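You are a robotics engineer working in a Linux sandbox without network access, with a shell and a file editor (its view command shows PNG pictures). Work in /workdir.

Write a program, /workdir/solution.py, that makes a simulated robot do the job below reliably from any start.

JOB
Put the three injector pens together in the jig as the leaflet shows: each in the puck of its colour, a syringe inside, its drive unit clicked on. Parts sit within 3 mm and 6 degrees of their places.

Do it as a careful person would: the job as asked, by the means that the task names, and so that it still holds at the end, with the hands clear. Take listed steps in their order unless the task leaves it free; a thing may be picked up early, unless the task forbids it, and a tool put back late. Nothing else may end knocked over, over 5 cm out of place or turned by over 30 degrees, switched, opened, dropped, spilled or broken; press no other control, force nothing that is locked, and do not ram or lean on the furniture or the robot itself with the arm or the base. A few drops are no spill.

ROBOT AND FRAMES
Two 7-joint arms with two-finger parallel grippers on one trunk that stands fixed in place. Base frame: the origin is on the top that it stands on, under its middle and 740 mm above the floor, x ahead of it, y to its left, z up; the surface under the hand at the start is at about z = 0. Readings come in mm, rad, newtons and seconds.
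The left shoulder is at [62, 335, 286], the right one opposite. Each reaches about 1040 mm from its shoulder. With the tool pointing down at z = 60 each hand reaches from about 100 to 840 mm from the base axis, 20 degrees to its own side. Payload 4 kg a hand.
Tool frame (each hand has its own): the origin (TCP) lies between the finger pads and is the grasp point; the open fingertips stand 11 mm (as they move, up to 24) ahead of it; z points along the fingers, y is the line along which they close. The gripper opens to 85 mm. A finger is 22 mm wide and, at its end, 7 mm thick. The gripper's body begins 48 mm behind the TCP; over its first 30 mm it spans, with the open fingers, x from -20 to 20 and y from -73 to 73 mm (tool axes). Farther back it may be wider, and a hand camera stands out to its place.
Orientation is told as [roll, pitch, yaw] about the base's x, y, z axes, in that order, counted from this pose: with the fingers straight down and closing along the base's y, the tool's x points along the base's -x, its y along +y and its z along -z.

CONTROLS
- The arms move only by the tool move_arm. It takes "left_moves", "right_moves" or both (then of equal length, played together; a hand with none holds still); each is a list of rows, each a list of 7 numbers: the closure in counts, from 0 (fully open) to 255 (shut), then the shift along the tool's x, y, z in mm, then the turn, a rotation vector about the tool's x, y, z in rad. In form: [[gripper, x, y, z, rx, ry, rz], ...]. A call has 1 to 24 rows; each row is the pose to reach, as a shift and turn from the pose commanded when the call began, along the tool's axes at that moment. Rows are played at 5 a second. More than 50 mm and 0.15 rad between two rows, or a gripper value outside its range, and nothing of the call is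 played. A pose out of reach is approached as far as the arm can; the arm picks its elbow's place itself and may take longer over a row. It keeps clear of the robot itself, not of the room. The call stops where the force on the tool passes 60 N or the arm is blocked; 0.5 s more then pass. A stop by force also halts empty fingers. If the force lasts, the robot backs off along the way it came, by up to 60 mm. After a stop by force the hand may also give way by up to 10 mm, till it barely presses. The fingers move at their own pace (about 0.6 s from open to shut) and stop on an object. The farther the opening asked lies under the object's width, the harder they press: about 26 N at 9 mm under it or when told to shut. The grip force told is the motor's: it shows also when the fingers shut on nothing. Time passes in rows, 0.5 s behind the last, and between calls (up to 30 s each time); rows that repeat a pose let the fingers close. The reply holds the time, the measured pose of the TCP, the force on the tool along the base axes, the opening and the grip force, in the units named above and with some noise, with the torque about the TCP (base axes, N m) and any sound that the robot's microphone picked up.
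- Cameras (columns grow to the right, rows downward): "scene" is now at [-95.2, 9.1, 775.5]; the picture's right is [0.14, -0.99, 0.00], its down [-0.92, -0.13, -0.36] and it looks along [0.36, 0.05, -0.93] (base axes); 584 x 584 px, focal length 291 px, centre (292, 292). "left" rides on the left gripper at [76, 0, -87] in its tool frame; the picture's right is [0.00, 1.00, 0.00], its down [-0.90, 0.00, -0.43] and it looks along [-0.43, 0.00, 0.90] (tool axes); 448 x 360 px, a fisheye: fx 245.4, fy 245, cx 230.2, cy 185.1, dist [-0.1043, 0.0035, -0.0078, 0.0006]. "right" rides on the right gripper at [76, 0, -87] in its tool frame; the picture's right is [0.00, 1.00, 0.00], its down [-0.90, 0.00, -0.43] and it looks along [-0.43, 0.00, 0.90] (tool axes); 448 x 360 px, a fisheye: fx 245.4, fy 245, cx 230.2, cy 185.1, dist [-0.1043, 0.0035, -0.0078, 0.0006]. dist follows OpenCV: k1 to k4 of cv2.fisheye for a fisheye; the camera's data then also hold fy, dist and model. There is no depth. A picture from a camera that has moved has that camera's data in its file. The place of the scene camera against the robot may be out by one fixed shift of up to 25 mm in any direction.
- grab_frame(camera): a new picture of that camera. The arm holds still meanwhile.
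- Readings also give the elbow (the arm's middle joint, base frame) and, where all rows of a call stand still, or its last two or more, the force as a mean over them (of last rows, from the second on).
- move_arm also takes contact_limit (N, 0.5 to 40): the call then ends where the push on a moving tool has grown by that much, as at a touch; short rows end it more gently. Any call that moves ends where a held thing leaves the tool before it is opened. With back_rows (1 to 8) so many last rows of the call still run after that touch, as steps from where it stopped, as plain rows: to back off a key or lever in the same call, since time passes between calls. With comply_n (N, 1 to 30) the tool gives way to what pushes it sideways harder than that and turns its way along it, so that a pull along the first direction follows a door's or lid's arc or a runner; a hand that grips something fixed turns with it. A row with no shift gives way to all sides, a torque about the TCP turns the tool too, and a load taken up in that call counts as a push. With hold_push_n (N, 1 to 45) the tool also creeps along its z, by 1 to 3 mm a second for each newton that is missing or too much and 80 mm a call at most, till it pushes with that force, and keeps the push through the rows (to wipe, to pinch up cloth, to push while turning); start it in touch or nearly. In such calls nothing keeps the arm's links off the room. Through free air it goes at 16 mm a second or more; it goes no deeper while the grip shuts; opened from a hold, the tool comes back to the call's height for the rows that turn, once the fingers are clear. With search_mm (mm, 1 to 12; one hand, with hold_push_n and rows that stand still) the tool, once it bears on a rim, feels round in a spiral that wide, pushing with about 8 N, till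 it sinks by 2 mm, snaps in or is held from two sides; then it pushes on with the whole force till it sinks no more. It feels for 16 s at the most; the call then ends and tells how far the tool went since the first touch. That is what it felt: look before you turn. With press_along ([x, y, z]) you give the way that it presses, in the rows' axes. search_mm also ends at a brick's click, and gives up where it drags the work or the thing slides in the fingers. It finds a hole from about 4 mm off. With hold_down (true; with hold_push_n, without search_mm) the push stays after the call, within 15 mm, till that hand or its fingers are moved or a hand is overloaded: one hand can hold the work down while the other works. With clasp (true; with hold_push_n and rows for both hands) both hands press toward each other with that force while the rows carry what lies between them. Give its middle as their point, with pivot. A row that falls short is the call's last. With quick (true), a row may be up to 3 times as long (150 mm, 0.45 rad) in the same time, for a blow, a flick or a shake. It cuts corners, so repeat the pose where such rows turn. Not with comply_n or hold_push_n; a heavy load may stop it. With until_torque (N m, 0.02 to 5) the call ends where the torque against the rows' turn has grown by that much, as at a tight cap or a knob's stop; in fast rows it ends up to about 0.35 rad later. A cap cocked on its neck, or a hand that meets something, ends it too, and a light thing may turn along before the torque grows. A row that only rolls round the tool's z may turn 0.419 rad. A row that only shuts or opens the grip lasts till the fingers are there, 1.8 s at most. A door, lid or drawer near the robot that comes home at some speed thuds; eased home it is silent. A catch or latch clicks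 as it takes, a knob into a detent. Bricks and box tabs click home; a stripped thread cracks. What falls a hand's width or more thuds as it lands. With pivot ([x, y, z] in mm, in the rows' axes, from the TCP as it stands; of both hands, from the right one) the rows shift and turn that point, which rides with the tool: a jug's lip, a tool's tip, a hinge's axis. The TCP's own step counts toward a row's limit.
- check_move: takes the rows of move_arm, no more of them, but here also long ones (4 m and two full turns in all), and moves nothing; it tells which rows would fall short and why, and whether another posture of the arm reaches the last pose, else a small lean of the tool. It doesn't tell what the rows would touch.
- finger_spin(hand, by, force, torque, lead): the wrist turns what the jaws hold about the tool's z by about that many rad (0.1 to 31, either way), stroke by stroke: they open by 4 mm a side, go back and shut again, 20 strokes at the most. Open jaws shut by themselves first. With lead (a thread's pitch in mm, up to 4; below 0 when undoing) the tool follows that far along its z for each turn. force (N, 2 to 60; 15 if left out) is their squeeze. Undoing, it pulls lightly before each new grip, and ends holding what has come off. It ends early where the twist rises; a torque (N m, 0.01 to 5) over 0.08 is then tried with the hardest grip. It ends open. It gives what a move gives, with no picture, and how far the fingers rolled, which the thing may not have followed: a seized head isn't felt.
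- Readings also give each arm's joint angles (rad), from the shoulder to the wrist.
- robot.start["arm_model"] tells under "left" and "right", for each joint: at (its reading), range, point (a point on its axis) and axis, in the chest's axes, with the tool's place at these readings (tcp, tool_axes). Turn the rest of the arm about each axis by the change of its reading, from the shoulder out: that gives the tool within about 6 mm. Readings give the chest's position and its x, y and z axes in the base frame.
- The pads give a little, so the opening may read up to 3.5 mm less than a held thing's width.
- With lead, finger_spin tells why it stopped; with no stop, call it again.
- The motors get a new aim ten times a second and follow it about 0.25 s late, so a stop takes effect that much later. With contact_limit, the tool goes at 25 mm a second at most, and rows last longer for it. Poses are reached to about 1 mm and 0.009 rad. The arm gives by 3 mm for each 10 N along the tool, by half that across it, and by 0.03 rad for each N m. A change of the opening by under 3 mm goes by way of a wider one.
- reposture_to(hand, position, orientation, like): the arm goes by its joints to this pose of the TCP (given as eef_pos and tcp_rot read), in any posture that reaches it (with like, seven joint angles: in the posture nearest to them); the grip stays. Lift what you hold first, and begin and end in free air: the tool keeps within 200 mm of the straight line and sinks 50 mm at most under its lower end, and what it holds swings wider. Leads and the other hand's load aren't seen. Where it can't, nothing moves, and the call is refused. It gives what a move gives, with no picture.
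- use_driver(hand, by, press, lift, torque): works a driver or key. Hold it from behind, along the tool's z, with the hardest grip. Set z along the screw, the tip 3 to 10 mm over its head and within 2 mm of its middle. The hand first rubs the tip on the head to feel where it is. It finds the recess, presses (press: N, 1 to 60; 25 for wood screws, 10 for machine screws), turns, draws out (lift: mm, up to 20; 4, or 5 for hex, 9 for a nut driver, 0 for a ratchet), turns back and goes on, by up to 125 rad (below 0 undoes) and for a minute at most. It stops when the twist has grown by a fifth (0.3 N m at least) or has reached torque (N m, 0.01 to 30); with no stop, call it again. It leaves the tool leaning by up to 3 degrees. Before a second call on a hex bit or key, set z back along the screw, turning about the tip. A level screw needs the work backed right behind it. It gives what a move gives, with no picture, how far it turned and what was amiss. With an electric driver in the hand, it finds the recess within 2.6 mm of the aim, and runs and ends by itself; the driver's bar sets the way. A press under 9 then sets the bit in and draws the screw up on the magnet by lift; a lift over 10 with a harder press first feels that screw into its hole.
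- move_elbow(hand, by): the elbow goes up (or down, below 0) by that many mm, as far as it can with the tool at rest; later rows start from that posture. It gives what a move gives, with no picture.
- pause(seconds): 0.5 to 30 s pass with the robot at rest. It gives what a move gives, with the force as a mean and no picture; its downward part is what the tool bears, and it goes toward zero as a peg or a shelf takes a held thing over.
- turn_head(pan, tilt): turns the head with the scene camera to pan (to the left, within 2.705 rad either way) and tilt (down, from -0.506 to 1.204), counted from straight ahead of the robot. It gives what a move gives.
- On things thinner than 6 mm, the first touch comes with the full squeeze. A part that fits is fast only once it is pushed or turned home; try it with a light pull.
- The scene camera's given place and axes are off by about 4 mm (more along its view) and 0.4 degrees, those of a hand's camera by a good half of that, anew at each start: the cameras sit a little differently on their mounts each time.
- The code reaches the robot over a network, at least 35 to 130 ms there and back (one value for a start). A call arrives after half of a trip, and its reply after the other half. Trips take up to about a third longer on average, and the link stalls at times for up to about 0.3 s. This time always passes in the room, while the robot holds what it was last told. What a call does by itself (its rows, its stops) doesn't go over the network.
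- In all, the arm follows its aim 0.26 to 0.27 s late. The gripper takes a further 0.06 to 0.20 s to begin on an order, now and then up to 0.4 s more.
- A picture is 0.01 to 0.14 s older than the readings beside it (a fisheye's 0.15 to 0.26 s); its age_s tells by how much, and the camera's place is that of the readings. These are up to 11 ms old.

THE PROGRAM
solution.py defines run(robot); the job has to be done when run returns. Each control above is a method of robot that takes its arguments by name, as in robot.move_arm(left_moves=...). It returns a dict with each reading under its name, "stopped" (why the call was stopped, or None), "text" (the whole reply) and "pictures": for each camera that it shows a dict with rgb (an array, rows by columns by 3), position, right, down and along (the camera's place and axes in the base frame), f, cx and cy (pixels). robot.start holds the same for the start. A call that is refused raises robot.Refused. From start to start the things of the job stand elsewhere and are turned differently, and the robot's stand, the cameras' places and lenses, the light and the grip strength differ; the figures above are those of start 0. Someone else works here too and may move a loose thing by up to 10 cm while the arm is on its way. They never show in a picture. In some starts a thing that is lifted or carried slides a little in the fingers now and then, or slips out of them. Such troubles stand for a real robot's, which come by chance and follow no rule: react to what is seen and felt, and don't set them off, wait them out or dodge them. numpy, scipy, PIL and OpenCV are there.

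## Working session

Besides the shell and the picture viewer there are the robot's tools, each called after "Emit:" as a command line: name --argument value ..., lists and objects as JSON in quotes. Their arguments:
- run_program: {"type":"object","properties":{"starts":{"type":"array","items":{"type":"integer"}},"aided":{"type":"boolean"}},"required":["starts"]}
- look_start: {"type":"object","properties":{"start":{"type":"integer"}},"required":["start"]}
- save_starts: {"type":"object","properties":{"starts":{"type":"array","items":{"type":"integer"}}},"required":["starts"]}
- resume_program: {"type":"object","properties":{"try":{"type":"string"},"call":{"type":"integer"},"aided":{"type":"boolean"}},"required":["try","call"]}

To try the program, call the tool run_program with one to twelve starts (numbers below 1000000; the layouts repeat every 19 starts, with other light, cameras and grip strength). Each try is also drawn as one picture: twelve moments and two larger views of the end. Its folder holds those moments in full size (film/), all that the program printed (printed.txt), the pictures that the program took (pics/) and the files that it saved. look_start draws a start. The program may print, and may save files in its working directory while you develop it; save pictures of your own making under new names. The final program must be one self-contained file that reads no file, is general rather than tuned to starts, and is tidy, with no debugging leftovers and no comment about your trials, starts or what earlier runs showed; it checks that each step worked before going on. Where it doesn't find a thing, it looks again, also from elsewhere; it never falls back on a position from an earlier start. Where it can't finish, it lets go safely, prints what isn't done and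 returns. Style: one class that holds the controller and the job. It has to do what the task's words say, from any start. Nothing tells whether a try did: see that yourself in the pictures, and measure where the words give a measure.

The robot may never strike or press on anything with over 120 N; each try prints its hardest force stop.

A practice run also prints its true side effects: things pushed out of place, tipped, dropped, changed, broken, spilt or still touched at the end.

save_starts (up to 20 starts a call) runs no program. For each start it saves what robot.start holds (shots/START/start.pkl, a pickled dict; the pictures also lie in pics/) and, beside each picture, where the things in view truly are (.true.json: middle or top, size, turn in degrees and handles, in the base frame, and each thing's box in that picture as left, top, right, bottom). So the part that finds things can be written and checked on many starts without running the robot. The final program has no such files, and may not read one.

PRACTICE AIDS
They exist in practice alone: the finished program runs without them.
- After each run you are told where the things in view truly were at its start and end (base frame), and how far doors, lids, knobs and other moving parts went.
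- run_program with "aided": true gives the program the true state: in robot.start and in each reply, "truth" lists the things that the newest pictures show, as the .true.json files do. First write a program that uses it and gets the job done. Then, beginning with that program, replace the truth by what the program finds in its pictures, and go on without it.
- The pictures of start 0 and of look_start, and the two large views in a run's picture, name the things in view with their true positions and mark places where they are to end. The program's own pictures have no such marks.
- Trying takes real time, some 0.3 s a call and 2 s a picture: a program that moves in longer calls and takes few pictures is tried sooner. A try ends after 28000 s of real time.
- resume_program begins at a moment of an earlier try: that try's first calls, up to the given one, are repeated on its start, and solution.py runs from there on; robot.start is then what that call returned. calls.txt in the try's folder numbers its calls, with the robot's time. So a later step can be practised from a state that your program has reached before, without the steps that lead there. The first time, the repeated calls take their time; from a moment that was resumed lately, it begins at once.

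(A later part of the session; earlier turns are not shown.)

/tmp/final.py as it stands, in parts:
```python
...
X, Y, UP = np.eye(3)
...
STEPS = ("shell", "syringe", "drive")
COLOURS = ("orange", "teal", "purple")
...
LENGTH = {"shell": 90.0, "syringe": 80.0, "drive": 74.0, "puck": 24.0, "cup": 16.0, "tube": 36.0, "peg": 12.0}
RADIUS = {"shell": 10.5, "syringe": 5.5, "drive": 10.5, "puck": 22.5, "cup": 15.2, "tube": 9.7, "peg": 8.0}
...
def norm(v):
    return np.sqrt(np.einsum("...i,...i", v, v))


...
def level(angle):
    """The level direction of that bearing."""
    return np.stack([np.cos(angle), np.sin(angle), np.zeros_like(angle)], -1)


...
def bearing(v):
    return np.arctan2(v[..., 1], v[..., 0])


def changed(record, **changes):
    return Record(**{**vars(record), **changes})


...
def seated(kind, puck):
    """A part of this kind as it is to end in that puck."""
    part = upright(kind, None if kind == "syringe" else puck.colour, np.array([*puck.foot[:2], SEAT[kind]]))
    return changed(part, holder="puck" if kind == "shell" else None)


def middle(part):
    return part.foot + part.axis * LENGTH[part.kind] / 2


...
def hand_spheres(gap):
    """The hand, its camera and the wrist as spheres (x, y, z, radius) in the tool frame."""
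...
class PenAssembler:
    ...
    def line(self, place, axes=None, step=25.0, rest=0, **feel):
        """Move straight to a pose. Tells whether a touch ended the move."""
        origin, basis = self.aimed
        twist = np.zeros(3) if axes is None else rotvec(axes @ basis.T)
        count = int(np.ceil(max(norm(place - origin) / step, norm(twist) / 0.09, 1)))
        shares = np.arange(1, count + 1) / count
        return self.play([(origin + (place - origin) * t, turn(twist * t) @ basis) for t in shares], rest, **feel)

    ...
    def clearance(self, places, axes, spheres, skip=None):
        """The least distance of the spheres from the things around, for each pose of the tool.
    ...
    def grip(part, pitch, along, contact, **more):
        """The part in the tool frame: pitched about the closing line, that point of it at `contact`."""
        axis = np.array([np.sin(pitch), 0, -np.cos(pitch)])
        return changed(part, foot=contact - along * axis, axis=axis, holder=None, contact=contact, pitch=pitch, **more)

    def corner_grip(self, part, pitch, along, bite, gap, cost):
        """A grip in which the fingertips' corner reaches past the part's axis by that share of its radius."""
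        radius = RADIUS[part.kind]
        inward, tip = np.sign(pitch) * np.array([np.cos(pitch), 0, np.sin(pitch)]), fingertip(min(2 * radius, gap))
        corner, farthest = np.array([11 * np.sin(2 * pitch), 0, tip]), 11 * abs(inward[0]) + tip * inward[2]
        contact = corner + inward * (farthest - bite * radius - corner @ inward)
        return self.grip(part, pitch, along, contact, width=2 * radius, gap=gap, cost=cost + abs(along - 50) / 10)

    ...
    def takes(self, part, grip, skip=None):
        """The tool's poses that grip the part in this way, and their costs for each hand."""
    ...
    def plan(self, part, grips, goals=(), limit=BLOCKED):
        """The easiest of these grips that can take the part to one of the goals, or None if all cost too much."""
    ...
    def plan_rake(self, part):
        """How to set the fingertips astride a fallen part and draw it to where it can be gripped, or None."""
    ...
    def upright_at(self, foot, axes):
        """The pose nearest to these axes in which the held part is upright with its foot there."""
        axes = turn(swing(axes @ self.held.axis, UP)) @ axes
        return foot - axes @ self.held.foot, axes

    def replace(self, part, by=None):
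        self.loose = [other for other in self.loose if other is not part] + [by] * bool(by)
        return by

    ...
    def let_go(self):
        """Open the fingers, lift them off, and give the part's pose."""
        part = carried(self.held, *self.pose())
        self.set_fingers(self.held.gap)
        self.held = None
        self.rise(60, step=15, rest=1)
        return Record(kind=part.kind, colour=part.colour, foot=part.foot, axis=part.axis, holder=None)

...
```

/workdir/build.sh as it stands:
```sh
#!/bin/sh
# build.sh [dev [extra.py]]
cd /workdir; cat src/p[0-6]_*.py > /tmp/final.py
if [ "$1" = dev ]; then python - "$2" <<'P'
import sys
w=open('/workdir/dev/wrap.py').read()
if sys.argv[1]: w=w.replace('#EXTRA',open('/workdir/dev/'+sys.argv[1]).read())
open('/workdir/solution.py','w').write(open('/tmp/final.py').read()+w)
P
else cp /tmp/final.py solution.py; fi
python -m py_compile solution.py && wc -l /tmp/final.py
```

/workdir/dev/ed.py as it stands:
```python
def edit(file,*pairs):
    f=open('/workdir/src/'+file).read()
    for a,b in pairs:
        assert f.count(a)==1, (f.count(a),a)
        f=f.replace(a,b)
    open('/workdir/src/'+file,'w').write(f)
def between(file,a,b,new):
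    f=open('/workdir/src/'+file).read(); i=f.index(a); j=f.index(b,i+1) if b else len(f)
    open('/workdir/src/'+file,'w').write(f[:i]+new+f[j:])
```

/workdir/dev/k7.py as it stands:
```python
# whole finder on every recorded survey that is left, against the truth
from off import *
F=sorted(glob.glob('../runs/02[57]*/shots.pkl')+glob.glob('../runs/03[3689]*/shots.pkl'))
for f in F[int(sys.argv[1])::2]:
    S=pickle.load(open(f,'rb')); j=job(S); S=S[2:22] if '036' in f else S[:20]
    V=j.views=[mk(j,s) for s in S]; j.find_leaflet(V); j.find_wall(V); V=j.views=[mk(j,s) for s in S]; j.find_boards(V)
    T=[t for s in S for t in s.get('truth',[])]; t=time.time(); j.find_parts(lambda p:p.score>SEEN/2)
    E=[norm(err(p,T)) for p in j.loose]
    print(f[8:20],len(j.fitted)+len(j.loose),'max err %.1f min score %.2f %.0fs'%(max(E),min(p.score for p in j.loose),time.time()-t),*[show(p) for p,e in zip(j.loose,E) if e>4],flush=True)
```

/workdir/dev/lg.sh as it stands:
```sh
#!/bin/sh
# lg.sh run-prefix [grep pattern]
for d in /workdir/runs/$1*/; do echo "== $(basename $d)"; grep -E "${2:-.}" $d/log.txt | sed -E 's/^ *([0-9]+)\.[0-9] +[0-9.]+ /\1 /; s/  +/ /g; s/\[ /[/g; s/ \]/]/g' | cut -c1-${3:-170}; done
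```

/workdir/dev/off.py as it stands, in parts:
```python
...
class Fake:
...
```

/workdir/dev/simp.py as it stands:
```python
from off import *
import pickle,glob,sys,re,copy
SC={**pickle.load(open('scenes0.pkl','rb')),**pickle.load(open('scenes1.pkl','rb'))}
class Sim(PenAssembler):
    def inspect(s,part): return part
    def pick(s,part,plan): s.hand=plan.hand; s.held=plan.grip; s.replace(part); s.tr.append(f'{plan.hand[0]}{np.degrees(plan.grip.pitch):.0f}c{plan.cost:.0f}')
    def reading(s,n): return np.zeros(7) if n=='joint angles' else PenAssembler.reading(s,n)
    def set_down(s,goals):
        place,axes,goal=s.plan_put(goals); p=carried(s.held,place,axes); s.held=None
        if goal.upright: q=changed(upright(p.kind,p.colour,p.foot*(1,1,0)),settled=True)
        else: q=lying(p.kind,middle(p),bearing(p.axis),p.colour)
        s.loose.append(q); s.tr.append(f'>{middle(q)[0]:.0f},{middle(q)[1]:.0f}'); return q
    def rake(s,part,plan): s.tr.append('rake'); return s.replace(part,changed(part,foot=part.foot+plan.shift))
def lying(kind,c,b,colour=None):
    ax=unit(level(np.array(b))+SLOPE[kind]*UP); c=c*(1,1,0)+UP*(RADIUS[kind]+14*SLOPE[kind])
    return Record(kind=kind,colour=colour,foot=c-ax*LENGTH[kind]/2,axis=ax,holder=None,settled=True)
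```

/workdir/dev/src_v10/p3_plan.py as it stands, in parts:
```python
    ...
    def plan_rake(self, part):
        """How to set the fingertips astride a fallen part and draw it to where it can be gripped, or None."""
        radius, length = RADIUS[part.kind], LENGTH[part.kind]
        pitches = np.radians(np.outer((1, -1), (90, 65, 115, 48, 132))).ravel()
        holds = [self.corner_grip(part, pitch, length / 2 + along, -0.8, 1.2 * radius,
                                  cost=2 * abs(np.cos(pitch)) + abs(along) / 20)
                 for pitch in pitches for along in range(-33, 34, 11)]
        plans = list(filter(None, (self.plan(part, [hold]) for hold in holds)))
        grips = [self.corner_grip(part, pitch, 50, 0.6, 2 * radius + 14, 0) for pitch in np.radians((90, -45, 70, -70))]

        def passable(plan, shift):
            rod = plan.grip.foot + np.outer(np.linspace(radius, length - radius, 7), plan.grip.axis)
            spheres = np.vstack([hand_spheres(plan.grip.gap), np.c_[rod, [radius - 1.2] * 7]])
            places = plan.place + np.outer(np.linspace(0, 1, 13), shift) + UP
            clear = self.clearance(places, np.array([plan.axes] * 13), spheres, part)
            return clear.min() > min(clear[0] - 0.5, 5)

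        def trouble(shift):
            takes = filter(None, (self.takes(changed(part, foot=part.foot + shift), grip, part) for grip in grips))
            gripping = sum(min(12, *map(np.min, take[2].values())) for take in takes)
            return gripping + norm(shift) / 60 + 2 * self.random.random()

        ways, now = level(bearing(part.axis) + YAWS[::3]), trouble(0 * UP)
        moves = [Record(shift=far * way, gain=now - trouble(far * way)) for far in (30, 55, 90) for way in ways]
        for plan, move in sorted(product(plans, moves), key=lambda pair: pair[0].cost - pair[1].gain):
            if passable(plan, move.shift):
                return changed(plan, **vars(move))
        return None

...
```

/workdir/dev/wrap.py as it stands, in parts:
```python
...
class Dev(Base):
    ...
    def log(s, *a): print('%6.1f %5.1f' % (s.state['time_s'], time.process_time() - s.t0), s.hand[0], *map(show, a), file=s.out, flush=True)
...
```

```bash
cd /workdir/dev; sed -i '2a import sys' k7.py; (python k7.py 0 & python k7.py 1; wait) | sort
```

```text
025_start114 9 max err 1.2 min score 0.29 13s
025_start115 9 max err 1.9 min score 0.34 12s
025_start116 9 max err 1.3 min score 0.36 13s
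025_start118 9 max err 1.3 min score 0.39 13s
025_start119 9 max err 1.8 min score 0.32 11s
025_start120 9 max err 1.5 min score 0.37 12s
025_start122 9 max err 2.7 min score 0.36 11s
025_start124 9 max err 2.2 min score 0.36 11s
025_start125 9 max err 1.9 min score 0.35 11s
027_start152 9 max err 1.4 min score 0.32 11s
027_start153 9 max err 1.3 min score 0.37 11s
027_start154 9 max err 1.5 min score 0.34 12s
027_start158 9 max err 1.3 min score 0.38 13s
033_start222 9 max err 2.1 min score 0.37 13s
033_start224 9 max err 1.9 min score 0.35 11s
033_start226 9 max err 2.1 min score 0.30 11s
033_start233 9 max err 1.8 min score 0.38 11s
036_start247 9 max err 1.8 min score 0.30 20s
038_start247 9 max err 1.3 min score 0.33 15s
039_start247 9 max err 2.2 min score 0.29 18s
039_start250 9 max err 1.0 min score 0.32 24s
039_start251 9 max err 2.2 min score 0.28 24s
039_start252 9 max err 1.9 min score 0.31 17s
039_start253 9 max err 1.9 min score 0.34 22s
039_start254 9 max err 2.1 min score 0.29 25s
```

```bash
cd /workdir/dev; cp -r ../src src_v11; cat > x_top.py <<'E'
_line_up = Dev.line_up
def line_up(s, kind):
    if not hasattr(s, 'rng'):
        s.rng = np.random.default_rng(int(abs(s.robot.start['left_eef_pos'][1]) * 10) + 1); s.which = COLOURS[s.rng.integers(2)]
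    r = _line_up(s, kind)
    if r and s.pen == s.which and not hasattr(s, 'stood'):
        s.stood = 1; centre, axes = r; foot = centre + level(np.array(s.rng.uniform(0, 6.28))) * s.rng.uniform(7, 19)
        s.line(*s.upright_at(foot + 45 * UP, axes), step=6, rest=1); s.line(*s.upright_at(foot + 30 * UP, axes), step=2, contact_limit=2); s.let_go()
        s.log('STOOD', s.pen, foot, foot - centre)
        raise RuntimeError('stood on purpose')
    return r
Dev.line_up = line_up
class Stop(Exception): pass
_fetch = Dev.fetch
def fetch(s, kind):
    if kind != 'shell' or s.pen == 'purple': raise Stop()
    return _fetch(s, kind)
Dev.fetch = fetch
_survey = Dev.survey
def survey(s, again=False):
    _survey(s, again)
    if hasattr(s, 'stood') and not hasattr(s, 'keep'):
        s.keep = s.shots[-len(s.views):]
        pickle.dump({k: getattr(s, k) for k in ('leaflet', 'wall', 'slabs', 'holders', 'pucks', 'loose', 'fitted', 'pen', 'mount')}, open('state.pkl', 'wb'))
Dev.survey = survey
_persist = Dev.persist
def persist(s, step, *a, tries=6): return _persist(s, step, *a, tries=min(tries, 2))
Dev.persist = persist
_assemble = Dev.assemble
def assemble(s):
    try: _assemble(s)
    except Stop: pass
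    s.shots = s.keep
Dev.assemble = assemble
E
cd ..; ./build.sh dev x_top.py; dev/lg.sh 034_start230 'held' 120 | head -12
```

```text
1628 /tmp/final.py
== 034_start230
159 l held #23 <osh [321.9 -12.4 121.3] ax(0.00 -0.00 1.00) s0.43> dfoot [0.4 -0.7 0.9] daxis [0.1 -0.1 -0.] err[-1.1 4.
170 l >> stopped in row 9 (left hand): it sank and bears again, or is held from two sides
190 l held #28 <tsh [322. -98.1 123.6] ax(0.01 -0.00 1.00) s0.45> dfoot [-0.6 -0.4 -0.5] daxis [0.3 -0.3 -0.1] err[0. 1.
205 l >> stopped in row 9 (left hand): it sank and bears again, or is held from two sides
225 l held #33 <psh [320.7 -174.6 124.7] ax(0.00 -0.00 1.00) s0.48> dfoot [-0.6 -0.4 -1.] daxis [0.1 -0. 0.] err[-0.3 2.
253 l held #38 <sy [320.9 -12.9 184.2] ax(0.01 -0.00 1.00) s0.41> dfoot [-0.7 -0.7 -0.3] daxis [0.3 0. -0.1] err[0.9 1.1
261 l held #39 <sy [320.2 -14.5 125.1] ax(0.00 0.01 1.00) s0.41> dfoot [0.4 0.6 -0.] daxis [-0.3 -0.7 0.1] err[0.2 1.5 0
288 l held #44 <sy [317.5 -90.1 186.4] ax(-0.00 -0.01 1.00) s0.41> dfoot [-0.8 -0.4 -1.4] daxis [0.3 0.3 0.] err[0.5 0.9
293 l held #45 <sy [321.3 -97.3 125.2] ax(-0.00 -0.01 1.00) s0.45> dfoot [-1.1 -1.3 0.1] daxis [0.3 0.2 0.] err[0.3 1.7 
478 r held #68 <sy [205.5 35.3 51.1] ax(-0.16 -0.99 -0.00) s0.35> dfoot [0.3 0.9 -0.2] daxis [0. 0.2 0.1] err[0.5 -0.7 0
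556 l held #75 <sy [376.1 -184.8 183.9] ax(-0.00 0.00 1.00) s0.49> dfoot [-0.6 0.4 0.2] daxis [0. -0.1 0.1] err[0.1 1.2 
```

Emit:
run_program --starts '[250,251,252,253,255,256]' --aided true

```text
start 250: the program ran to its end; ended at 466 s after 236 calls; force stops 0; side effects: none; picture: runs/040_start250/film.png
truly, at the start (base frame, mm): orange pen shell middle [299.0, 253.0, 57.0], turned 81.0 degrees; filled pen syringe middle [379.0, 311.0, 52.0], turned 81.0 degrees; teal pen shell middle [230.0, 263.0, 57.0], turned 81.0 degrees; filled pen syringe middle [310.0, 322.0, 52.0], turned 81.0 degrees; purple pen shell middle [368.0, 242.0, 57.0], turned 81.0 degrees; filled pen syringe middle [241.0, 333.0, 52.0], turned 81.0 degrees; orange drive unit middle [417.0, -321.0, 10.0], turned -159.0 degrees; teal drive unit middle [337.0, 55.0, 47.0], turned 22.0 degrees; purple drive unit middle [242.0, 84.0, 37.0], turned -74.0 degrees; leaflet middle [580.0, -35.0, 133.0], turned -90.0 degrees; shell board middle [305.0, 287.0, 24.0], turned -99.0 degrees; drive unit board middle [309.0, -237.0, 12.0], turned -93.0 degrees
truly, at the end (base frame, mm): orange pen shell middle [320.0, 85.0, 55.0], turned 60.0 degrees; teal pen shell middle [320.0, 0.0, 55.0], turned 51.0 degrees; purple pen shell middle [368.0, 242.0, 57.0], turned 81.0 degrees; filled pen syringe middle [241.0, 334.0, 52.0], turned 81.0 degrees; orange drive unit middle [430.0, 140.0, 37.0], turned 158.0 degrees; teal drive unit middle [429.0, -40.0, 37.0], turned 1.0 degrees; purple drive unit middle [242.0, 84.0, 37.0], turned -74.0 degrees; leaflet middle [580.0, -35.0, 133.0], turned -90.0 degrees; drive unit board middle [309.0, -237.0, 12.0], turned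 -93.0 degrees; shell board middle [304.0, 288.0, 24.0], turned -99.0 degrees; spacer sleeve middle [310.0, -795.0, 35.0], turned 90.0 degrees; spacer sleeve middle [255.0, -795.0, 35.0], turned 90.0 degrees; spacer sleeve middle [310.0, -855.0, 35.0], turned 90.0 degrees; spacer sleeve middle [255.0, -855.0, 35.0], turned 90.0 degrees; spacer board middle [200.0, -825.0, 16.0], turned -90.0 degrees
Mishap: stood on purpose

start 251: the program ran to its end; ended at 715 s after 332 calls; force stops 0; side effects: none; picture: runs/040_start251/film.png
truly, at the start (base frame, mm): orange pen shell middle [260.0, 183.0, 57.0], turned 117.0 degrees; filled pen syringe middle [290.0, 277.0, 52.0], turned 117.0 degrees; teal pen shell middle [198.0, 151.0, 57.0], turned 117.0 degrees; filled pen syringe middle [228.0, 245.0, 52.0], turned 117.0 degrees; purple pen shell middle [322.0, 215.0, 57.0], turned 117.0 degrees; filled pen syringe middle [166.0, 213.0, 52.0], turned 117.0 degrees; orange drive unit middle [308.0, -49.0, 47.0], turned -44.0 degrees; teal drive unit middle [239.0, 26.0, 37.0], turned 97.0 degrees; purple drive unit middle [271.0, -239.0, 49.0], turned -125.0 degrees; leaflet middle [485.0, 138.0, 133.0], turned -90.0 degrees; shell board middle [244.0, 214.0, 24.0], turned -63.0 degrees; drive unit board middle [238.0, -254.0, 12.0], turned -119.0 degrees
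truly, at the end (base frame, mm): orange pen shell middle [320.0, 85.0, 55.0], turned 87.0 degrees; filled pen syringe middle [290.0, 277.0, 52.0], turned 118.0 degrees; teal pen shell middle [370.0, 52.0, 10.0], turned -179.0 degrees; filled pen syringe middle [228.0, 245.0, 52.0], turned 118.0 degrees; purple pen shell middle [323.0, 215.0, 57.0], turned 118.0 degrees; filled pen syringe middle [166.0, 213.0, 52.0], turned 118.0 degrees; orange drive unit middle [190.0, -68.0, 37.0], turned -64.0 degrees; teal drive unit middle [239.0, 26.0, 37.0], turned 97.0 degrees; purple drive unit middle [271.0, -239.0, 49.0], turned -125.0 degrees; leaflet middle [485.0, 138.0, 133.0], turned -90.0 degrees; shell board middle [244.0, 214.0, 24.0], turned -62.0 degrees; spacer sleeve middle [310.0, -795.0, 35.0], turned 90.0 degrees; spacer sleeve middle [255.0, -795.0, 35.0], turned 90.0 degrees; spacer sleeve middle [310.0, -855.0, 35.0], turned 90.0 degrees; drive unit board middle [238.0, -254.0, 12.0], turned -119.0 degrees; spacer sleeve middle [255.0, -855.0, 35.0], turned 90.0 degrees
Mishap: stood on purpose
Mishap: no grip found that puts the shell in

start 252: the program ran to its end; ended at 392 s after 195 calls; force stops 0; side effects: none; picture: runs/040_start252/film.png
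truly, at the start (base frame, mm): orange pen shell middle [237.0, 208.0, 57.0], turned 97.0 degrees; filled pen syringe middle [299.0, 285.0, 52.0], turned 97.0 degrees; teal pen shell middle [168.0, 200.0, 57.0], turned 97.0 degrees; filled pen syringe middle [229.0, 277.0, 52.0], turned 97.0 degrees; purple pen shell middle [307.0, 216.0, 57.0], turned 97.0 degrees; filled pen syringe middle [159.0, 269.0, 52.0], turned 97.0 degrees; orange drive unit middle [303.0, -180.0, 49.0], turned -132.0 degrees; teal drive unit middle [307.0, -96.0, 37.0], turned -50.0 degrees; purple drive unit middle [350.0, -4.0, 37.0], turned -180.0 degrees; leaflet middle [484.0, 0.0, 133.0], turned -90.0 degrees; drive unit board middle [219.0, -196.0, 12.0], turned -90.0 degrees; shell board middle [233.0, 243.0, 24.0], turned -83.0 degrees
truly, at the end (base frame, mm): orange pen shell middle [220.0, 85.0, 55.0], turned 76.0 degrees; filled pen syringe middle [297.0, 285.0, 52.0], turned 97.0 degrees; teal pen shell middle [220.0, 0.0, 55.0], turned 69.0 degrees; filled pen syringe middle [228.0, 276.0, 52.0], turned 97.0 degrees; purple pen shell middle [306.0, 215.0, 57.0], turned 97.0 degrees; filled pen syringe middle [158.0, 267.0, 52.0], turned 97.0 degrees; orange drive unit middle [303.0, -180.0, 49.0], turned -132.0 degrees; teal drive unit middle [307.0, -96.0, 37.0], turned -50.0 degrees; purple drive unit middle [350.0, -4.0, 37.0], turned -180.0 degrees; drive unit board middle [219.0, -196.0, 12.0], turned -90.0 degrees; leaflet middle [484.0, 0.0, 133.0], turned -90.0 degrees; shell board middle [232.0, 241.0, 24.0], turned -83.0 degrees; spacer sleeve middle [210.0, -795.0, 35.0], turned 90.0 degrees; spacer sleeve middle [155.0, -795.0, 35.0], turned 90.0 degrees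; spacer sleeve middle [210.0, -855.0, 35.0], turned 90.0 degrees; spacer sleeve middle [155.0, -855.0, 35.0], turned 90.0 degrees
Mishap: stood on purpose

start 253: the program ran to its end; ended at 426 s after 217 calls; force stops 0; side effects: none; picture: runs/040_start253/film.png
truly, at the start (base frame, mm): orange pen shell middle [280.0, 252.0, 57.0], turned 86.0 degrees; filled pen syringe middle [355.0, 317.0, 52.0], turned 86.0 degrees; teal pen shell middle [210.0, 258.0, 57.0], turned 86.0 degrees; filled pen syringe middle [285.0, 322.0, 52.0], turned 86.0 degrees; purple pen shell middle [349.0, 247.0, 57.0], turned 86.0 degrees; filled pen syringe middle [215.0, 328.0, 52.0], turned 86.0 degrees; orange drive unit middle [293.0, -251.0, 49.0], turned -131.0 degrees; teal drive unit middle [351.0, -248.0, 37.0], turned 115.0 degrees; purple drive unit middle [344.0, 16.0, 37.0], turned 130.0 degrees; leaflet middle [519.0, 100.0, 133.0], turned -86.0 degrees; shell board middle [282.0, 287.0, 24.0], turned -94.0 degrees; drive unit board middle [208.0, -220.0, 12.0], turned -103.0 degrees
truly, at the end (base frame, mm): orange pen shell middle [270.0, 135.0, 55.0], turned 102.0 degrees; filled pen syringe middle [355.0, 317.0, 52.0], turned 86.0 degrees; teal pen shell middle [270.0, 50.0, 55.0], turned 66.0 degrees; purple pen shell middle [349.0, 247.0, 57.0], turned 86.0 degrees; filled pen syringe middle [215.0, 328.0, 52.0], turned 86.0 degrees; orange drive unit middle [293.0, -251.0, 49.0], turned -131.0 degrees; teal drive unit middle [351.0, -248.0, 37.0], turned 115.0 degrees; purple drive unit middle [344.0, 16.0, 37.0], turned 130.0 degrees; leaflet middle [519.0, 100.0, 133.0], turned -86.0 degrees; shell board middle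 [282.0, 287.0, 24.0], turned -94.0 degrees; drive unit board middle [208.0, -220.0, 12.0], turned -103.0 degrees; test vial middle [240.0, 853.0, 39.0], turned 90.0 degrees; test vial middle [240.0, 915.0, 39.0], turned 90.0 degrees
Mishap: stood on purpose

start 255: the program ran to its end; ended at 470 s after 221 calls; force stops 0; side effects: none; picture: runs/040_start255/film.png
truly, at the start (base frame, mm): orange pen shell middle [303.0, 218.0, 57.0], turned 120.0 degrees; filled pen syringe middle [328.0, 313.0, 52.0], turned 120.0 degrees; teal pen shell middle [242.0, 183.0, 57.0], turned 120.0 degrees; filled pen syringe middle [268.0, 279.0, 52.0], turned 120.0 degrees; purple pen shell middle [363.0, 253.0, 57.0], turned 120.0 degrees; filled pen syringe middle [207.0, 244.0, 52.0], turned 120.0 degrees; orange drive unit middle [265.0, -216.0, 37.0], turned 52.0 degrees; teal drive unit middle [402.0, 54.0, 37.0], turned 76.0 degrees; purple drive unit middle [323.0, -254.0, 10.0], turned -8.0 degrees; leaflet middle [529.0, -50.0, 133.0], turned -90.0 degrees; shell board middle [285.0, 248.0, 24.0], turned -60.0 degrees; drive unit board middle [288.0, -327.0, 12.0], turned -98.0 degrees
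truly, at the end (base frame, mm): orange pen shell middle [270.0, 35.0, 55.0], turned 100.0 degrees; filled pen syringe middle [328.0, 313.0, 52.0], turned 120.0 degrees; teal pen shell middle [271.0, -50.0, 55.0], turned 90.0 degrees; filled pen syringe middle [268.0, 278.0, 52.0], turned 120.0 degrees; purple pen shell middle [363.0, 252.0, 57.0], turned 120.0 degrees; filled pen syringe middle [207.0, 244.0, 52.0], turned 120.0 degrees; orange drive unit middle [265.0, -216.0, 37.0], turned 52.0 degrees; teal drive unit middle [402.0, 54.0, 37.0], turned 76.0 degrees; purple drive unit middle [462.0, 308.0, 37.0], turned -131.0 degrees; leaflet middle [529.0, -50.0, 133.0], turned -90.0 degrees; drive unit board middle [288.0, -327.0, 12.0], turned -98.0 degrees; shell board middle [285.0, 248.0, 24.0], turned -60.0 degrees; spacer sleeve middle [260.0, -845.0, 35.0], turned 90.0 degrees; spacer sleeve middle [205.0, -845.0, 35.0], turned 90.0 degrees; spacer sleeve middle [260.0, -905.0, 35.0], turned 90.0 degrees; spacer sleeve middle [205.0, -905.0, 35.0], turned 90.0 degrees
Mishap: stood on purpose

start 256: the program ran to its end; ended at 472 s after 231 calls; force stops 0; side effects: none; picture: runs/040_start256/film.png
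truly, at the start (base frame, mm): orange pen shell middle [329.0, 244.0, 57.0], turned 120.0 degrees; filled pen syringe middle [356.0, 339.0, 52.0], turned 120.0 degrees; teal pen shell middle [269.0, 209.0, 57.0], turned 120.0 degrees; filled pen syringe middle [295.0, 304.0, 52.0], turned 120.0 degrees; purple pen shell middle [390.0, 278.0, 57.0], turned 120.0 degrees; filled pen syringe middle [234.0, 270.0, 52.0], turned 120.0 degrees; orange drive unit middle [397.0, -91.0, 10.0], turned -89.0 degrees; teal drive unit middle [251.0, -61.0, 37.0], turned 157.0 degrees; purple drive unit middle [248.0, -309.0, 37.0], turned -31.0 degrees; leaflet middle [577.0, 72.0, 133.0], turned -87.0 degrees; shell board middle [312.0, 274.0, 24.0], turned -60.0 degrees; drive unit board middle [350.0, -230.0, 12.0], turned -90.0 degrees
truly, at the end (base frame, mm): orange pen shell middle [320.0, 85.0, 55.0], turned 103.0 degrees; filled pen syringe middle [356.0, 340.0, 52.0], turned 120.0 degrees; teal pen shell middle [320.0, 0.0, 55.0], turned 91.0 degrees; filled pen syringe middle [295.0, 305.0, 52.0], turned 120.0 degrees; purple pen shell middle [390.0, 279.0, 57.0], turned 120.0 degrees; filled pen syringe middle [234.0, 270.0, 52.0], turned 120.0 degrees; orange drive unit middle [430.0, -130.0, 37.0], turned -130.0 degrees; teal drive unit middle [251.0, -61.0, 37.0], turned 157.0 degrees; purple drive unit middle [248.0, -309.0, 37.0], turned -31.0 degrees; drive unit board middle [350.0, -230.0, 12.0], turned -90.0 degrees; leaflet middle [577.0, 72.0, 133.0], turned -87.0 degrees; shell board middle [312.0, 275.0, 24.0], turned -60.0 degrees; test vial middle [355.0, 803.0, 39.0], turned 90.0 degrees; test vial middle [420.0, 803.0, 39.0], turned 90.0 degrees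; test vial middle [290.0, 803.0, 39.0], turned 90.0 degrees; test vial middle [355.0, 865.0, 39.0], turned 90.0 degrees
Mishap: stood on purpose
```

```bash
cd /workdir; for d in runs/040_*; do echo == $d; sed -n '/STOOD/,$p' $d/log.txt | grep -E 'STOOD|SURVEY|psh .*tdr|inspect|PICK|RAKE|rake|MISHAP|thud' | sed -E 's/^ *([0-9]+)\.[0-9] +[0-9.]+ /\1 /; s/  +/ /g; s/[a-z]+ 0\.[0-9]+ ok \| ?//g; s/leaflet.*fitted/fitted/' | cut -c1-200; done
```

```text
== runs/040_start250
288 r STOOD teal [330.1 -5. 0. ] [10.1 -5.7 0. ]
288 r MISHAP fit ('shell',) teal RuntimeError('stood on purpose') ['fit', 'line_up']
418 l SURVEY #45-68 fitted 1
439 l inspect #70 <tsh [330. -3.4 77.7] ax(-0.01 -0.00 1.00) s0.37> <tsh [329.9 -3.7 76.8] ax(-0.01 0.00 1.00) s0.36> err[-0.1 0.3 -2.2] tilt 0/0
439 l PICK <tsh [329.9 -3.7 76.8] ax(-0.01 0.00 1.00) s0.36> left gap 41 cost 0.0 pitch 0 contact [0. 0. 5.] s 60 lean 0
466 l MISHAP fit ('shell',) purple Stop() ['fit', 'fetch']
== runs/040_start251
233 r STOOD teal [315.2 -8.7 0. ] [-4.8 -7.9 0. ]
233 r MISHAP fit ('shell',) teal RuntimeError('stood on purpose') ['fit', 'line_up']
317 r SURVEY #34-47 fitted 1
317 r tsh 0.41 [369. 32. 10.] err[-1.7 -1.1 -0.5] tilt 90/90 | 
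344 r inspect #49 <tsh [369.3 31.9 10.5] ax(0.01 1.00 0.00) s0.41> <tsh [369.4 31.7 10.5] ax(0.00 1.00 0.00) s0.41> err[-1.6 -1.3 -0.5] tilt 90/90
344 r RAKE <tsh [369.4 31.7 10.5] ax(0.00 1.00 0.00) s0.41> left [ -0.1 -30. 0. ] gap 13 cost 3.4 pitch -90 contact [-0. 0. 32.6] s 45 lean 0
382 l rake teal -> <tsh [369.3 1.7 10.5] ax(0.00 1.00 0.00) s0.40>
399 l inspect #54 <tsh [369.3 1.7 10.5] ax(0.00 1.00 0.00) s0.40> <tsh [369.9 7.6 10.5] ax(0.00 1.00 0.00) s0.41> err[-1.1 -1.4 0.5] tilt 90/91
399 l RAKE <tsh [369.9 7.6 10.5] ax(0.00 1.00 0.00) s0.41> left [ -0.1 -90. 0. ] gap 13 cost 3.0 pitch -90 contact [-0. 0. 32.6] s 45 lean 0
423 l rake teal -> <tsh [369.6 -82.3 10.5] ax(0.01 1.00 0.00) s0.39>
443 l inspect #59 <tsh [369.6 -82.3 10.5] ax(0.01 1.00 0.00) s0.39> <tsh [371.2 -57.4 10.5] ax(0.02 1.00 0.00) s0.40> err[-0.8 -1.4 0.5] tilt 90/91
443 l RAKE <tsh [371.2 -57.4 10.5] ax(0.02 1.00 0.00) s0.40> left [ 0.7 30. 0. ] gap 13 cost 2.4 pitch -90 contact [-0. 0. 32.6] s 45 lean 10
466 l rake teal -> <tsh [371.9 -27.1 10.5] ax(0.02 1.00 0.00) s0.39>
489 l inspect #64 <tsh [371.9 -27.1 10.5] ax(0.02 1.00 0.00) s0.39> <tsh [371.1 -37.7 10.5] ax(0.04 1.00 0.00) s0.42> err[ 0.1 -1.7 0.5] tilt 90/91
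489 l RAKE <tsh [371.1 -37.7 10.5] ax(0.04 1.00 0.00) s0.42> left [ 1.1 30. 0. ] gap 13 cost 2.2 pitch -90 contact [-0. 0. 32.6] s 45 lean 10
512 l rake teal -> <tsh [372.1 -7.3 10.5] ax(0.04 1.00 0.00) s0.41>
532 l inspect #69 <tsh [372.1 -7.3 10.5] ax(0.04 1.00 0.00) s0.41> <tsh [369.4 -15.4 10.5] ax(0.01 1.00 0.00) s0.43> err[-0.6 -1.4 0.5] tilt 90/90
532 l RAKE <tsh [369.4 -15.4 10.5] ax(0.01 1.00 0.00) s0.43> left [ 0.3 30. 0. ] gap 13 cost 2.8 pitch -90 contact [-0. 0. 32.6] s 45 lean 0
554 l rake teal -> <tsh [369.6 14.6 10.5] ax(0.01 1.00 0.00) s0.43>
574 l inspect #74 <tsh [369.6 14.6 10.5] ax(0.01 1.00 0.00) s0.43> <tsh [369.3 1.9 10.5] ax(0.01 1.00 0.00) s0.44> err[-0.7 -2.1 0.5] tilt 90/91
574 l RAKE <tsh [369.3 1.9 10.5] ax(0.01 1.00 0.00) s0.44> left [ 0.3 55. 0. ] gap 13 cost 3.4 pitch -90 contact [-0. 0. 32.6] s 45 lean 0
596 l rake teal -> <tsh [369.4 57.1 10.5] ax(0.01 1.00 0.00) s0.43>
619 l inspect #79 <tsh [369.4 57.1 10.5] ax(0.01 1.00 0.00) s0.43> <tsh [369.1 31.3 10.5] ax(0.00 1.00 0.00) s0.42> err[-0.9 -1.7 0.5] tilt 90/91
619 l RAKE <tsh [369.1 31.3 10.5] ax(0.00 1.00 0.00) s0.42> left [ 0.1 30. 0. ] gap 13 cost 2.3 pitch -90 contact [-0. 0. 32.6] s 45 lean 0
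640 l rake teal -> <tsh [369.3 61.5 10.5] ax(0.00 1.00 0.00) s0.42>
640 l MISHAP fit ('shell',) teal RuntimeError('no grip found that puts the shell in') ['fit', 'fetch', 'fetch']
715 l SURVEY #82-95 fitted 1
715 l tsh 0.41 [369. 50. 10.] err[-0.7 -1.9 0.5] tilt 90/91 | 
715 l MISHAP fit ('shell',) purple Stop() ['fit', 'fetch']
== runs/040_start252
206 r STOOD teal [221.5 -16.2 0. ] [ 1.5 -15.6 0. ]
206 r MISHAP fit ('shell',) teal RuntimeError('stood on purpose') ['fit', 'line_up']
343 l SURVEY #29-52 fitted 1
365 l inspect #54 <tsh [225.1 -13.1 77.8] ax(-0.10 -0.08 0.99) s0.31> <tsh [221.4 -16.2 77.5] ax(-0.01 0.00 1.00) s0.36> err[ 0.4 -1.2 -1.5] tilt 0/0
365 l PICK <tsh [221.4 -16.2 77.5] ax(-0.01 0.00 1.00) s0.36> left gap 41 cost 0.1 pitch 0 contact [0. 0. 5.] s 60 lean 0
391 l MISHAP fit ('shell',) purple Stop() ['fit', 'fetch']
== runs/040_start253
158 l STOOD orange [262.3 128.5 0. ] [-6.5 -6.5 0. ]
158 l MISHAP fit ('shell',) orange RuntimeError('stood on purpose') ['fit', 'line_up']
232 l SURVEY #24-37 fitted 0
255 l inspect #39 <osh [373.3 92.2 10.5] ax(0.85 0.52 0.00) s0.41> <osh [373.1 92. 10.5] ax(0.85 0.52 0.00) s0.42> err[-1.9 0. 0.5] tilt 90/91
255 l PICK <osh [373.1 92. 10.5] ax(0.85 0.52 0.00) s0.42> left gap 35 cost 4.2 pitch 110 contact [-4.4 0. 16.5] s 50 lean 20
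323 l inspect #46 <osh [ 368.6 -100.7 10.3] ax(-0.86 -0.51 0.00)> <osh [ 368.3 -100.7 10.5] ax(-0.86 -0.52 0.00) s0.37> err[-0.7 0.3 0.5] tilt 90/91
323 l PICK <osh [ 368.3 -100.7 10.5] ax(-0.86 -0.52 0.00) s0.37> left gap 35 cost 5.1 pitch -52 contact [-5.1 0. 16.8] s 50 lean 38
361 l PICK <osh [ 172.5 -114.5 45. ] s0.35> right gap 41 cost 1.9 pitch -15 contact [0. 0. 5.] s 60 lean 15
400 r PICK <tsh [207.9 258.1 57. ] s0.33> right gap 41 cost 0.8 pitch 0 contact [0. 0. 5.] s 60 lean 0
425 r MISHAP fit ('shell',) purple Stop() ['fit', 'fetch']
== runs/040_start255
272 r STOOD teal [276.7 -59. 0. ] [ 6.4 -9.7 0. ]
272 r MISHAP fit ('shell',) teal RuntimeError('stood on purpose') ['fit', 'line_up']
400 l SURVEY #40-63 fitted 1
421 l inspect #65 <tsh [277.4 -58. 78.9] ax(0.00 0.00 1.00) s0.39> <tsh [277.7 -57.8 78.5] ax(-0.02 0.01 1.00) s0.39> err[ 0.7 1.2 -0.5] tilt 1/0
421 l PICK <tsh [277.7 -57.8 78.5] ax(-0.02 0.01 1.00) s0.39> left gap 41 cost 0.1 pitch 0 contact [0. 0. 5.] s 60 lean 1
470 l MISHAP fit ('shell',) purple Stop() ['fit', 'fetch']
== runs/040_start256
295 l STOOD orange [330.6 76.5 0. ] [11.1 -9.8 0. ]
295 l MISHAP fit ('shell',) orange RuntimeError('stood on purpose') ['fit', 'line_up']
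362 l SURVEY #42-55 fitted 0
383 l inspect #57 <osh [330.2 76.2 80.2] ax(0.01 -0.01 1.00) s0.36> <osh [330.3 76.4 80.1] ax(-0.03 0.01 1.00) s0.36> err[-0.7 1.4 1.1] tilt 2/0
383 l PICK <osh [330.3 76.4 80.1] ax(-0.03 0.01 1.00) s0.36> right gap 41 cost 1.1 pitch 0 contact [0. 0. 5.] s 60 lean 2
424 r PICK <tsh [268.2 210.7 57. ] s0.47> right gap 41 cost 0.0 pitch 0 contact [0. 0. 5.] s 60 lean 0
471 r MISHAP fit ('shell',) purple Stop() ['fit', 'fetch']
```

```bash
cd /workdir/dev; cat > k8.py <<'E'
# parts lying along the plate's far edge, or at the leaflet's foot, with a rake that slips
from simp import *
class S2(Sim):
    def rake(s,part,plan):
        s.tr.append('rake%s'%plan.shift[:2].round().astype(int)); c=middle(part)+plan.shift*s.rng.uniform(.55,.85)
        s.b=getattr(s,'b',bearing(part.axis))
        return s.replace(part,lying(part.kind,c+s.rng.normal(0,.5,3),s.b+s.rng.normal(0,.015),part.colour))
bad=0;n=0
for lay,sc in sorted(SC.items()):
    cen=sc['pucks']['teal'].foot; gap=sc['leaflet'].foot[0]-cen[0]-40
    if len(sys.argv)<2: print(lay,cen[:2].round(),sc['leaflet'].foot[:2],round(gap)); continue
    if lay not in eval(sys.argv[2]): continue
    rng=np.random.default_rng(lay+100*int(sys.argv[1]))
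    for rep in range(int(sys.argv[3])):
        r=Fake(); r.start=sc['state']; j=S2(r); j.rng=rng
        for k in ('leaflet','wall','slabs','holders','pucks','loose'): setattr(j,k,copy.deepcopy(sc[k]))
        kind=STEPS[rep%3]; j.pen=COLOURS[rng.integers(3)]
        j.fitted={('shell',c):seated('shell',j.pucks[c]) for c in COLOURS if kind!='shell' or COLOURS.index(c)<COLOURS.index(j.pen)}
        if kind=='drive': j.fitted.update({('drive',c):seated('drive',j.pucks[c]) for c in COLOURS[:COLOURS.index(j.pen)]})
        j.loose=[p for p in j.loose if p.kind=='drive' and p.axis[2]==1 and min(norm((p.foot-q.foot)[:2]) for q in j.pucks.values())>58 and kind!='drive']
        c,yaw=j.slabs[0][:2]; out=level(np.array(yaw+np.pi/2))
        p=lying(kind,c+level(np.array(yaw))*rng.uniform(-110,110)+out*(40+RADIUS[kind]+rng.uniform(-1,max(0,min(gap-2*RADIUS[kind],30)))),yaw+np.pi*rng.integers(2)+rng.normal(0,.015),None if kind=='syringe' else j.pen)
        j.loose.append(p); j.tr=[]; j.unease['left']=1.0; t=time.time()
        try: j.fetch(kind); ok='OK'
        except RuntimeError as e: ok='FAIL '+str(e)[:14]
        print(lay,kind[:2],j.pen[0],middle(p)[:2].round(),ok,'|',*j.tr,'%.0fs'%(time.time()-t),flush=True)
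E
python k8.py | tr '\n' ';'; echo; (python k8.py 0 '(4,)' 6 & python k8.py 1 '(4,)' 6; wait) | sed 's/  */ /g; s/\[ /[/g' | cut -c1-200
```

```text
0 [271.  -1.] [435.   -2.5] 124;1 [369. -50.] [532.5 -65. ] 124;2 [ 319. -101.] [ 480. -115.] 121;3 [320.   1.] [485. -35.] 125;4 [321.   0.] [390.  142.5] 29;5 [221.  -0.] [390.   0.] 129;6 [271.  49.] [425.  85.] 114;7 [371.  51.] [532.5  62.5] 122;8 [271. -51.] [435. -50.] 124;9 [321.  -1.] [482.5  67.5] 121;10 [ 319. -100.] [462.5 -10. ] 103;11 [220. -49.] [377.5 -82.5] 118;12 [320.  -1.] [467.5  77.5] 107;13 [221. -99.] [375.  -87.5] 114;14 [370. -51.] [ 500. -120.] 90;15 [270.   1.] [427.5 -30. ] 117;16 [ 269. -151.] [ 427.5 -140. ] 118;17 [318.   0.] [482.5 -82.5] 124;18 [269. -51.] [427.5   7.5] 118;
4 sh p [379. -2.] OK | rake[1 -90] rake[-1 -90] r-52c15 >400,-175 r0c0 5s
4 sh p [373. -42.] OK | rake[0 -90] rake[0 -90] r-52c9 >385,-190 r0c1 10s
4 sy p [373. 4.] FAIL no way to grip | rake[0 -30] rake[0 -30] rake[-1 30] 12s
4 dr o [375. -43.] OK | rake[1 -90] r42c12 >235,350 r-15c1 2s
4 sy p [384. 29.] FAIL no grip found | rake[0 -30] rake[-1 30] rake[0 -30] rake[0 30] rake[0 30] rake[0 -30] rake[0 30] 19s
4 sh o [375. -87.] OK | rake[-1 -90] r42c6 >220,335 r-15c1 4s
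4 sy t [384. -58.] OK | rake[0 -90] r-110c12 >385,-205 r42c3 5s
4 dr p [374. 27.] FAIL no grip found | rake[1 30] rake[0 30] rake[2 55] rake[1 30] rake[1 30] rake[-1 -30] rake[1 30] 19s
4 dr p [373. 22.] OK | rake[1 -30] rake[1 -30] rake[1 -30] rake[3 -90] r42c13 >235,380 r-30c2 12s
4 sh t [379. -21.] OK | rake[0 -90] rake[0 -90] r-52c14 >385,-190 r0c0 4s
4 sy o [381. -90.] OK | r42c11 0s
4 dr p [373. 108.] FAIL no grip found | rake[0 30] rake[0 -30] rake[-1 30] rake[1 -30] rake[0 30] rake[0 -30] rake[0 30] 17s
```

```bash
cd /workdir/dev; python - <<'E'
from ed import *
edit('p3_plan.py',
('''        """How to set the fingertips astride a fallen part and draw it to where it can be gripped, or None."""
''','''        """How to set the fingertips astride a fallen part and draw it toward where it can be gripped, or None.

        The part lags behind the fingers, so one stroke is no longer than the part.
        """
'''),
('''        moves = [Record(shift=far * way, gain=now - trouble(far * way)) for far in (30, 55, 90) for way in ways]
''','''        moves = [Record(way=way, far=far, gain=now - trouble(far * way))
                 for far in (30, 55, 90, 150, 230) for way in ways]
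'''),
('''            if passable(plan, move.shift):
                return changed(plan, **vars(move))
''','''            if passable(plan, move.far * move.way):
                return changed(plan, gain=move.gain, shift=min(move.far, length) * move.way)
'''),
('np.outer(np.linspace(0, 1, 13), shift) + UP','np.outer(np.linspace(0, 1, 20), shift) + UP'),
('np.array([plan.axes] * 13)','np.array([plan.axes] * len(places))'))
E
(python k8.py 0 '(4,)' 12 & python k8.py 1 '(4,14,10)' 6; wait) | sed 's/  */ /g; s/\[ /[/g' | cut -c1-200
```

```text
4 sh p [379. -2.] OK | rake[1 -90] rake[-1 -90] r-52c15 >385,-190 r0c1 3s
4 sh p [373. -42.] OK | rake[0 -90] rake[0 -90] r-52c9 >400,-190 r0c0 7s
4 sy p [373. 4.] OK | rake[0 -30] rake[0 -30] rake[2 -80] rake[69 -40] r42c5 10s
4 sy p [384. 29.] FAIL no grip found | rake[0 -30] rake[-1 30] rake[-15 -26] rake[0 30] rake[0 30] rake[0 30] rake[0 30] 21s
4 dr t [373. 100.] FAIL no grip found | rake[0 30] rake[0 30] rake[0 -30] rake[0 30] rake[0 -30] rake[0 30] rake[0 -30] 23s
4 sh p [376. 19.] OK | rake[1 -90] rake[0 -90] rake[78 -45] r52c5 >220,365 r-30c2 6s
4 dr p [374. 27.] FAIL no grip found | rake[1 30] rake[0 30] rake[2 55] rake[1 30] rake[1 30] rake[-1 -30] rake[1 30] 24s
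4 sy o [371. 11.] FAIL no way to grip | 5s
4 sh t [379. -21.] OK | rake[0 -90] rake[0 -90] r-52c14 >400,-190 r0c0 4s
4 sy o [381. -90.] OK | r42c11 0s
4 dr t [374. -83.] OK | rake[-2 -74] r42c8 >235,350 r-15c1 4s
10 sh t [391. -103.] OK | r52c8 >250,305 r-15c1 3s
10 sy o [366. -183.] OK | rake[39 70] r90c8 >385,95 l42c5 4s
10 dr p [388. -98.] OK | r52c11 >250,305 r-15c1 4s
10 sh o [380. -144.] OK | rake[16 26] r42c6 >370,95 r0c0 3s
10 sy t [374. -200.] OK | rake[38 70] r42c9 2s
10 dr o [377. -182.] OK | rake[26 15] r42c7 >400,80 r0c0 4s
4 dr p [373. 108.] FAIL no grip found | rake[0 30] rake[0 -30] rake[-1 30] rake[1 -30] rake[0 30] rake[0 -30] rake[0 30] 25s
14 sh o [433. 28.] OK | rake[27 48] l52c7 >175,-130 l0c1 7s
14 sy p [415. 24.] OK | rake[39 70] l52c8 2s
14 dr t [435. -29.] OK | l-90c11 >235,-115 r52c5 >265,350 r-30c2 4s
14 sh o [426. 29.] OK | rake[26 15] r52c7 >460,335 l0c2 5s
14 sy o [425. -100.] OK | rake[2 -80] rake[30 1] r42c4 4s
14 dr t [433. -53.] OK | rake[0 -74] r42c13 >385,350 r-30c2 3s
4 sh t [379. 95.] FAIL no grip found | rake[-1 55] rake[0 -30] rake[-1 30] rake[0 -30] rake[-1 30] rake[1 -30] rake[-1 30] 25s
4 sy p [377. 81.] OK | rake[0 30] rake[-1 30] rake[0 30] r70c19 >400,-190 r42c4 10s
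4 dr o [375. 61.] FAIL no grip found | rake[0 -30] rake[1 -30] rake[-1 30] rake[0 -30] rake[0 30] rake[0 30] rake[0 -30] 35s
4 sh p [371. -87.] OK | rake[45 -78] r52c5 >235,365 r-30c2 4s
4 sy t [380. 37.] FAIL no grip found | rake[-1 30] rake[-1 30] rake[1 -30] rake[-1 30] rake[1 -30] rake[-1 30] rake[-1 55] 22s
4 dr p [375. -86.] OK | rake[37 -64] r52c5 >235,350 r-15c1 3s
```

```bash
cd /workdir/dev; cat > k9.py <<'E'
from simp import *
sc=SC[4]
for kind,pen,x,y in (('drive','purple',374,27),('shell','teal',379,95),('syringe','teal',380,37),('drive','orange',375,61),('syringe','orange',371,11)):
    r=Fake(); r.start=sc['state']; j=Sim(r)
    for k in ('leaflet','wall','slabs','holders','pucks','loose'): setattr(j,k,copy.deepcopy(sc[k]))
    j.pen=pen; j.fitted={('shell',c):seated('shell',j.pucks[c]) for c in COLOURS if kind!='shell' or COLOURS.index(c)<COLOURS.index(j.pen)}
    if kind=='drive': j.fitted.update({('drive',c):seated('drive',j.pucks[c]) for c in COLOURS[:COLOURS.index(j.pen)]})
    part=lying(kind,np.array([x,y,0.]),np.pi/2+0.015,pen); j.loose=[part]; plan=j.plan_rake(part)
    print(kind,pen,x,y,'leaflet',j.leaflet.foot,np.degrees(j.leaflet.yaw),'plan',plan and (plan.hand,round(plan.cost,1),np.degrees(plan.grip.pitch),plan.shift,round(plan.gain,1)))
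    if not plan: continue
    R,L=RADIUS[kind],LENGTH[kind]
    rod=np.c_[plan.grip.foot + np.outer(np.linspace(R, L - R, 7), plan.grip.axis),[R-1.2]*7]
    grips = [j.corner_grip(part, pitch, 50, 0.6, 2 * R + 14, 0) for pitch in np.radians((90, -45, 70, -70))]
    for s in (1,-1):
        far=np.array([0,30,55,90,120,150,190,230]); P=plan.place+s*np.outer(far,level(bearing(part.axis)))+UP; A=np.array([plan.axes]*8)
        tr=[sum(min(12,*map(np.min,t[2].values())) for t in filter(None,(j.takes(changed(part,foot=part.foot+s*f*part.axis),g,part) for g in grips))) for f in far]
        print('  ',s,'rod',j.clearance(P,A,rod,part),'hand',j.clearance(P,A,hand_spheres(plan.grip.gap),part).round(),'trouble',np.round(tr))
E
python k9.py | sed 's/  */ /g'
```

```text
drive purple 374 27 leaflet [390. 142.5 0. ] 0.0 plan ('left', np.float64(8.0), np.float64(-90.0), array([-0.4, 30. , 0. ]), np.float64(1.1))
 1 rod [ 2.2 2.2 2.2 1.7 1.7 -8. -9.8 2.2] hand [ 2. 4. -19. 7. 10. 10. 11. 11.] trouble [48 48 48 48 48 48 48 48]
 -1 rod [2.2 2.2 2.2 2.2 2.2 2.2 2.2 2.2] hand [ 2. -18. 4. -0. -5. 15. 33. 36.] trouble [48. 48. 48. 48. 48. 48. 23. 9.]
shell teal 379 95 leaflet [390. 142.5 0. ] 0.0 plan ('right', np.float64(5.9), np.float64(65.0), array([-0.4, 30. , 0. ]), np.float64(1.1))
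 1 rod [ 2.2 2.2 2.2 -5.8 -2.7 0.4 2.2 2.2] hand [10. 10. 10. 11. 11. 12. 12. 13.] trouble [48 48 48 48 48 48 48 48]
 -1 rod [2.2 2.2 2.2 2.2 2.2 2.2 2.2 2.2] hand [ 10. -12. -9. 8. 8. 8. 12. 17.] trouble [48 48 48 48 48 48 48 48]
syringe teal 380 37 leaflet [390. 142.5 0. ] 0.0 plan ('right', np.float64(8.4), np.float64(90.0), array([ 0.4, -30. , 0. ]), np.float64(0.7))
 1 rod [1.5 1.5 1.5 1.5 1.5 0.2 1.5 1.5] hand [ 6. -8. 2. 6. 4. -2. 9. 10.] trouble [48. 48. 48. 48. 48. 48. 48. 43.]
 -1 rod [1.5 1.5 1.5 1.5 1.5 1.5 1.5 1.5] hand [ 6. 2. -8. 6. -3. -12. 10. 22.] trouble [48 48 48 48 48 48 48 48]
drive orange 375 61 leaflet [390. 142.5 0. ] 0.0 plan ('left', np.float64(7.9), np.float64(-90.0), array([ 0.4, -30. , 0. ]), np.float64(0.7))
 1 rod [ 2.2 2.2 2.2 2.2 -8.8 -7.3 2.2 2.2] hand [ 2. -6. 7. 8. 9. 9. 10. 10.] trouble [48 48 48 48 48 48 48 48]
 -1 rod [2.2 2.2 2.2 2.2 2.2 2.2 2.2 2.2] hand [ 2. 7. -4. 6. 3. -3. 21. 36.] trouble [48. 48. 48. 48. 48. 48. 48. 16.]
syringe orange 371 11 leaflet [390. 142.5 0. ] 0.0 plan ('left', np.float64(6.9), np.float64(-90.0), array([-0.4, 30. , 0. ]), np.float64(1.1))
 1 rod [ 1.5 1.5 1.5 1.5 1.5 -4.3 -7. -4.6] hand [ 5. 2. -9. 9. 9. 6. -0. 10.] trouble [48. 48. 48. 48. 38. 28. 48. 37.]
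 -1 rod [1.5 1.5 1.5 1.5 1.5 1.5 1.5 1.5] hand [ 5. -9. 2. -0. -9. 11. 24. 28.] trouble [48 48 48 48 48 48 48 48]
```

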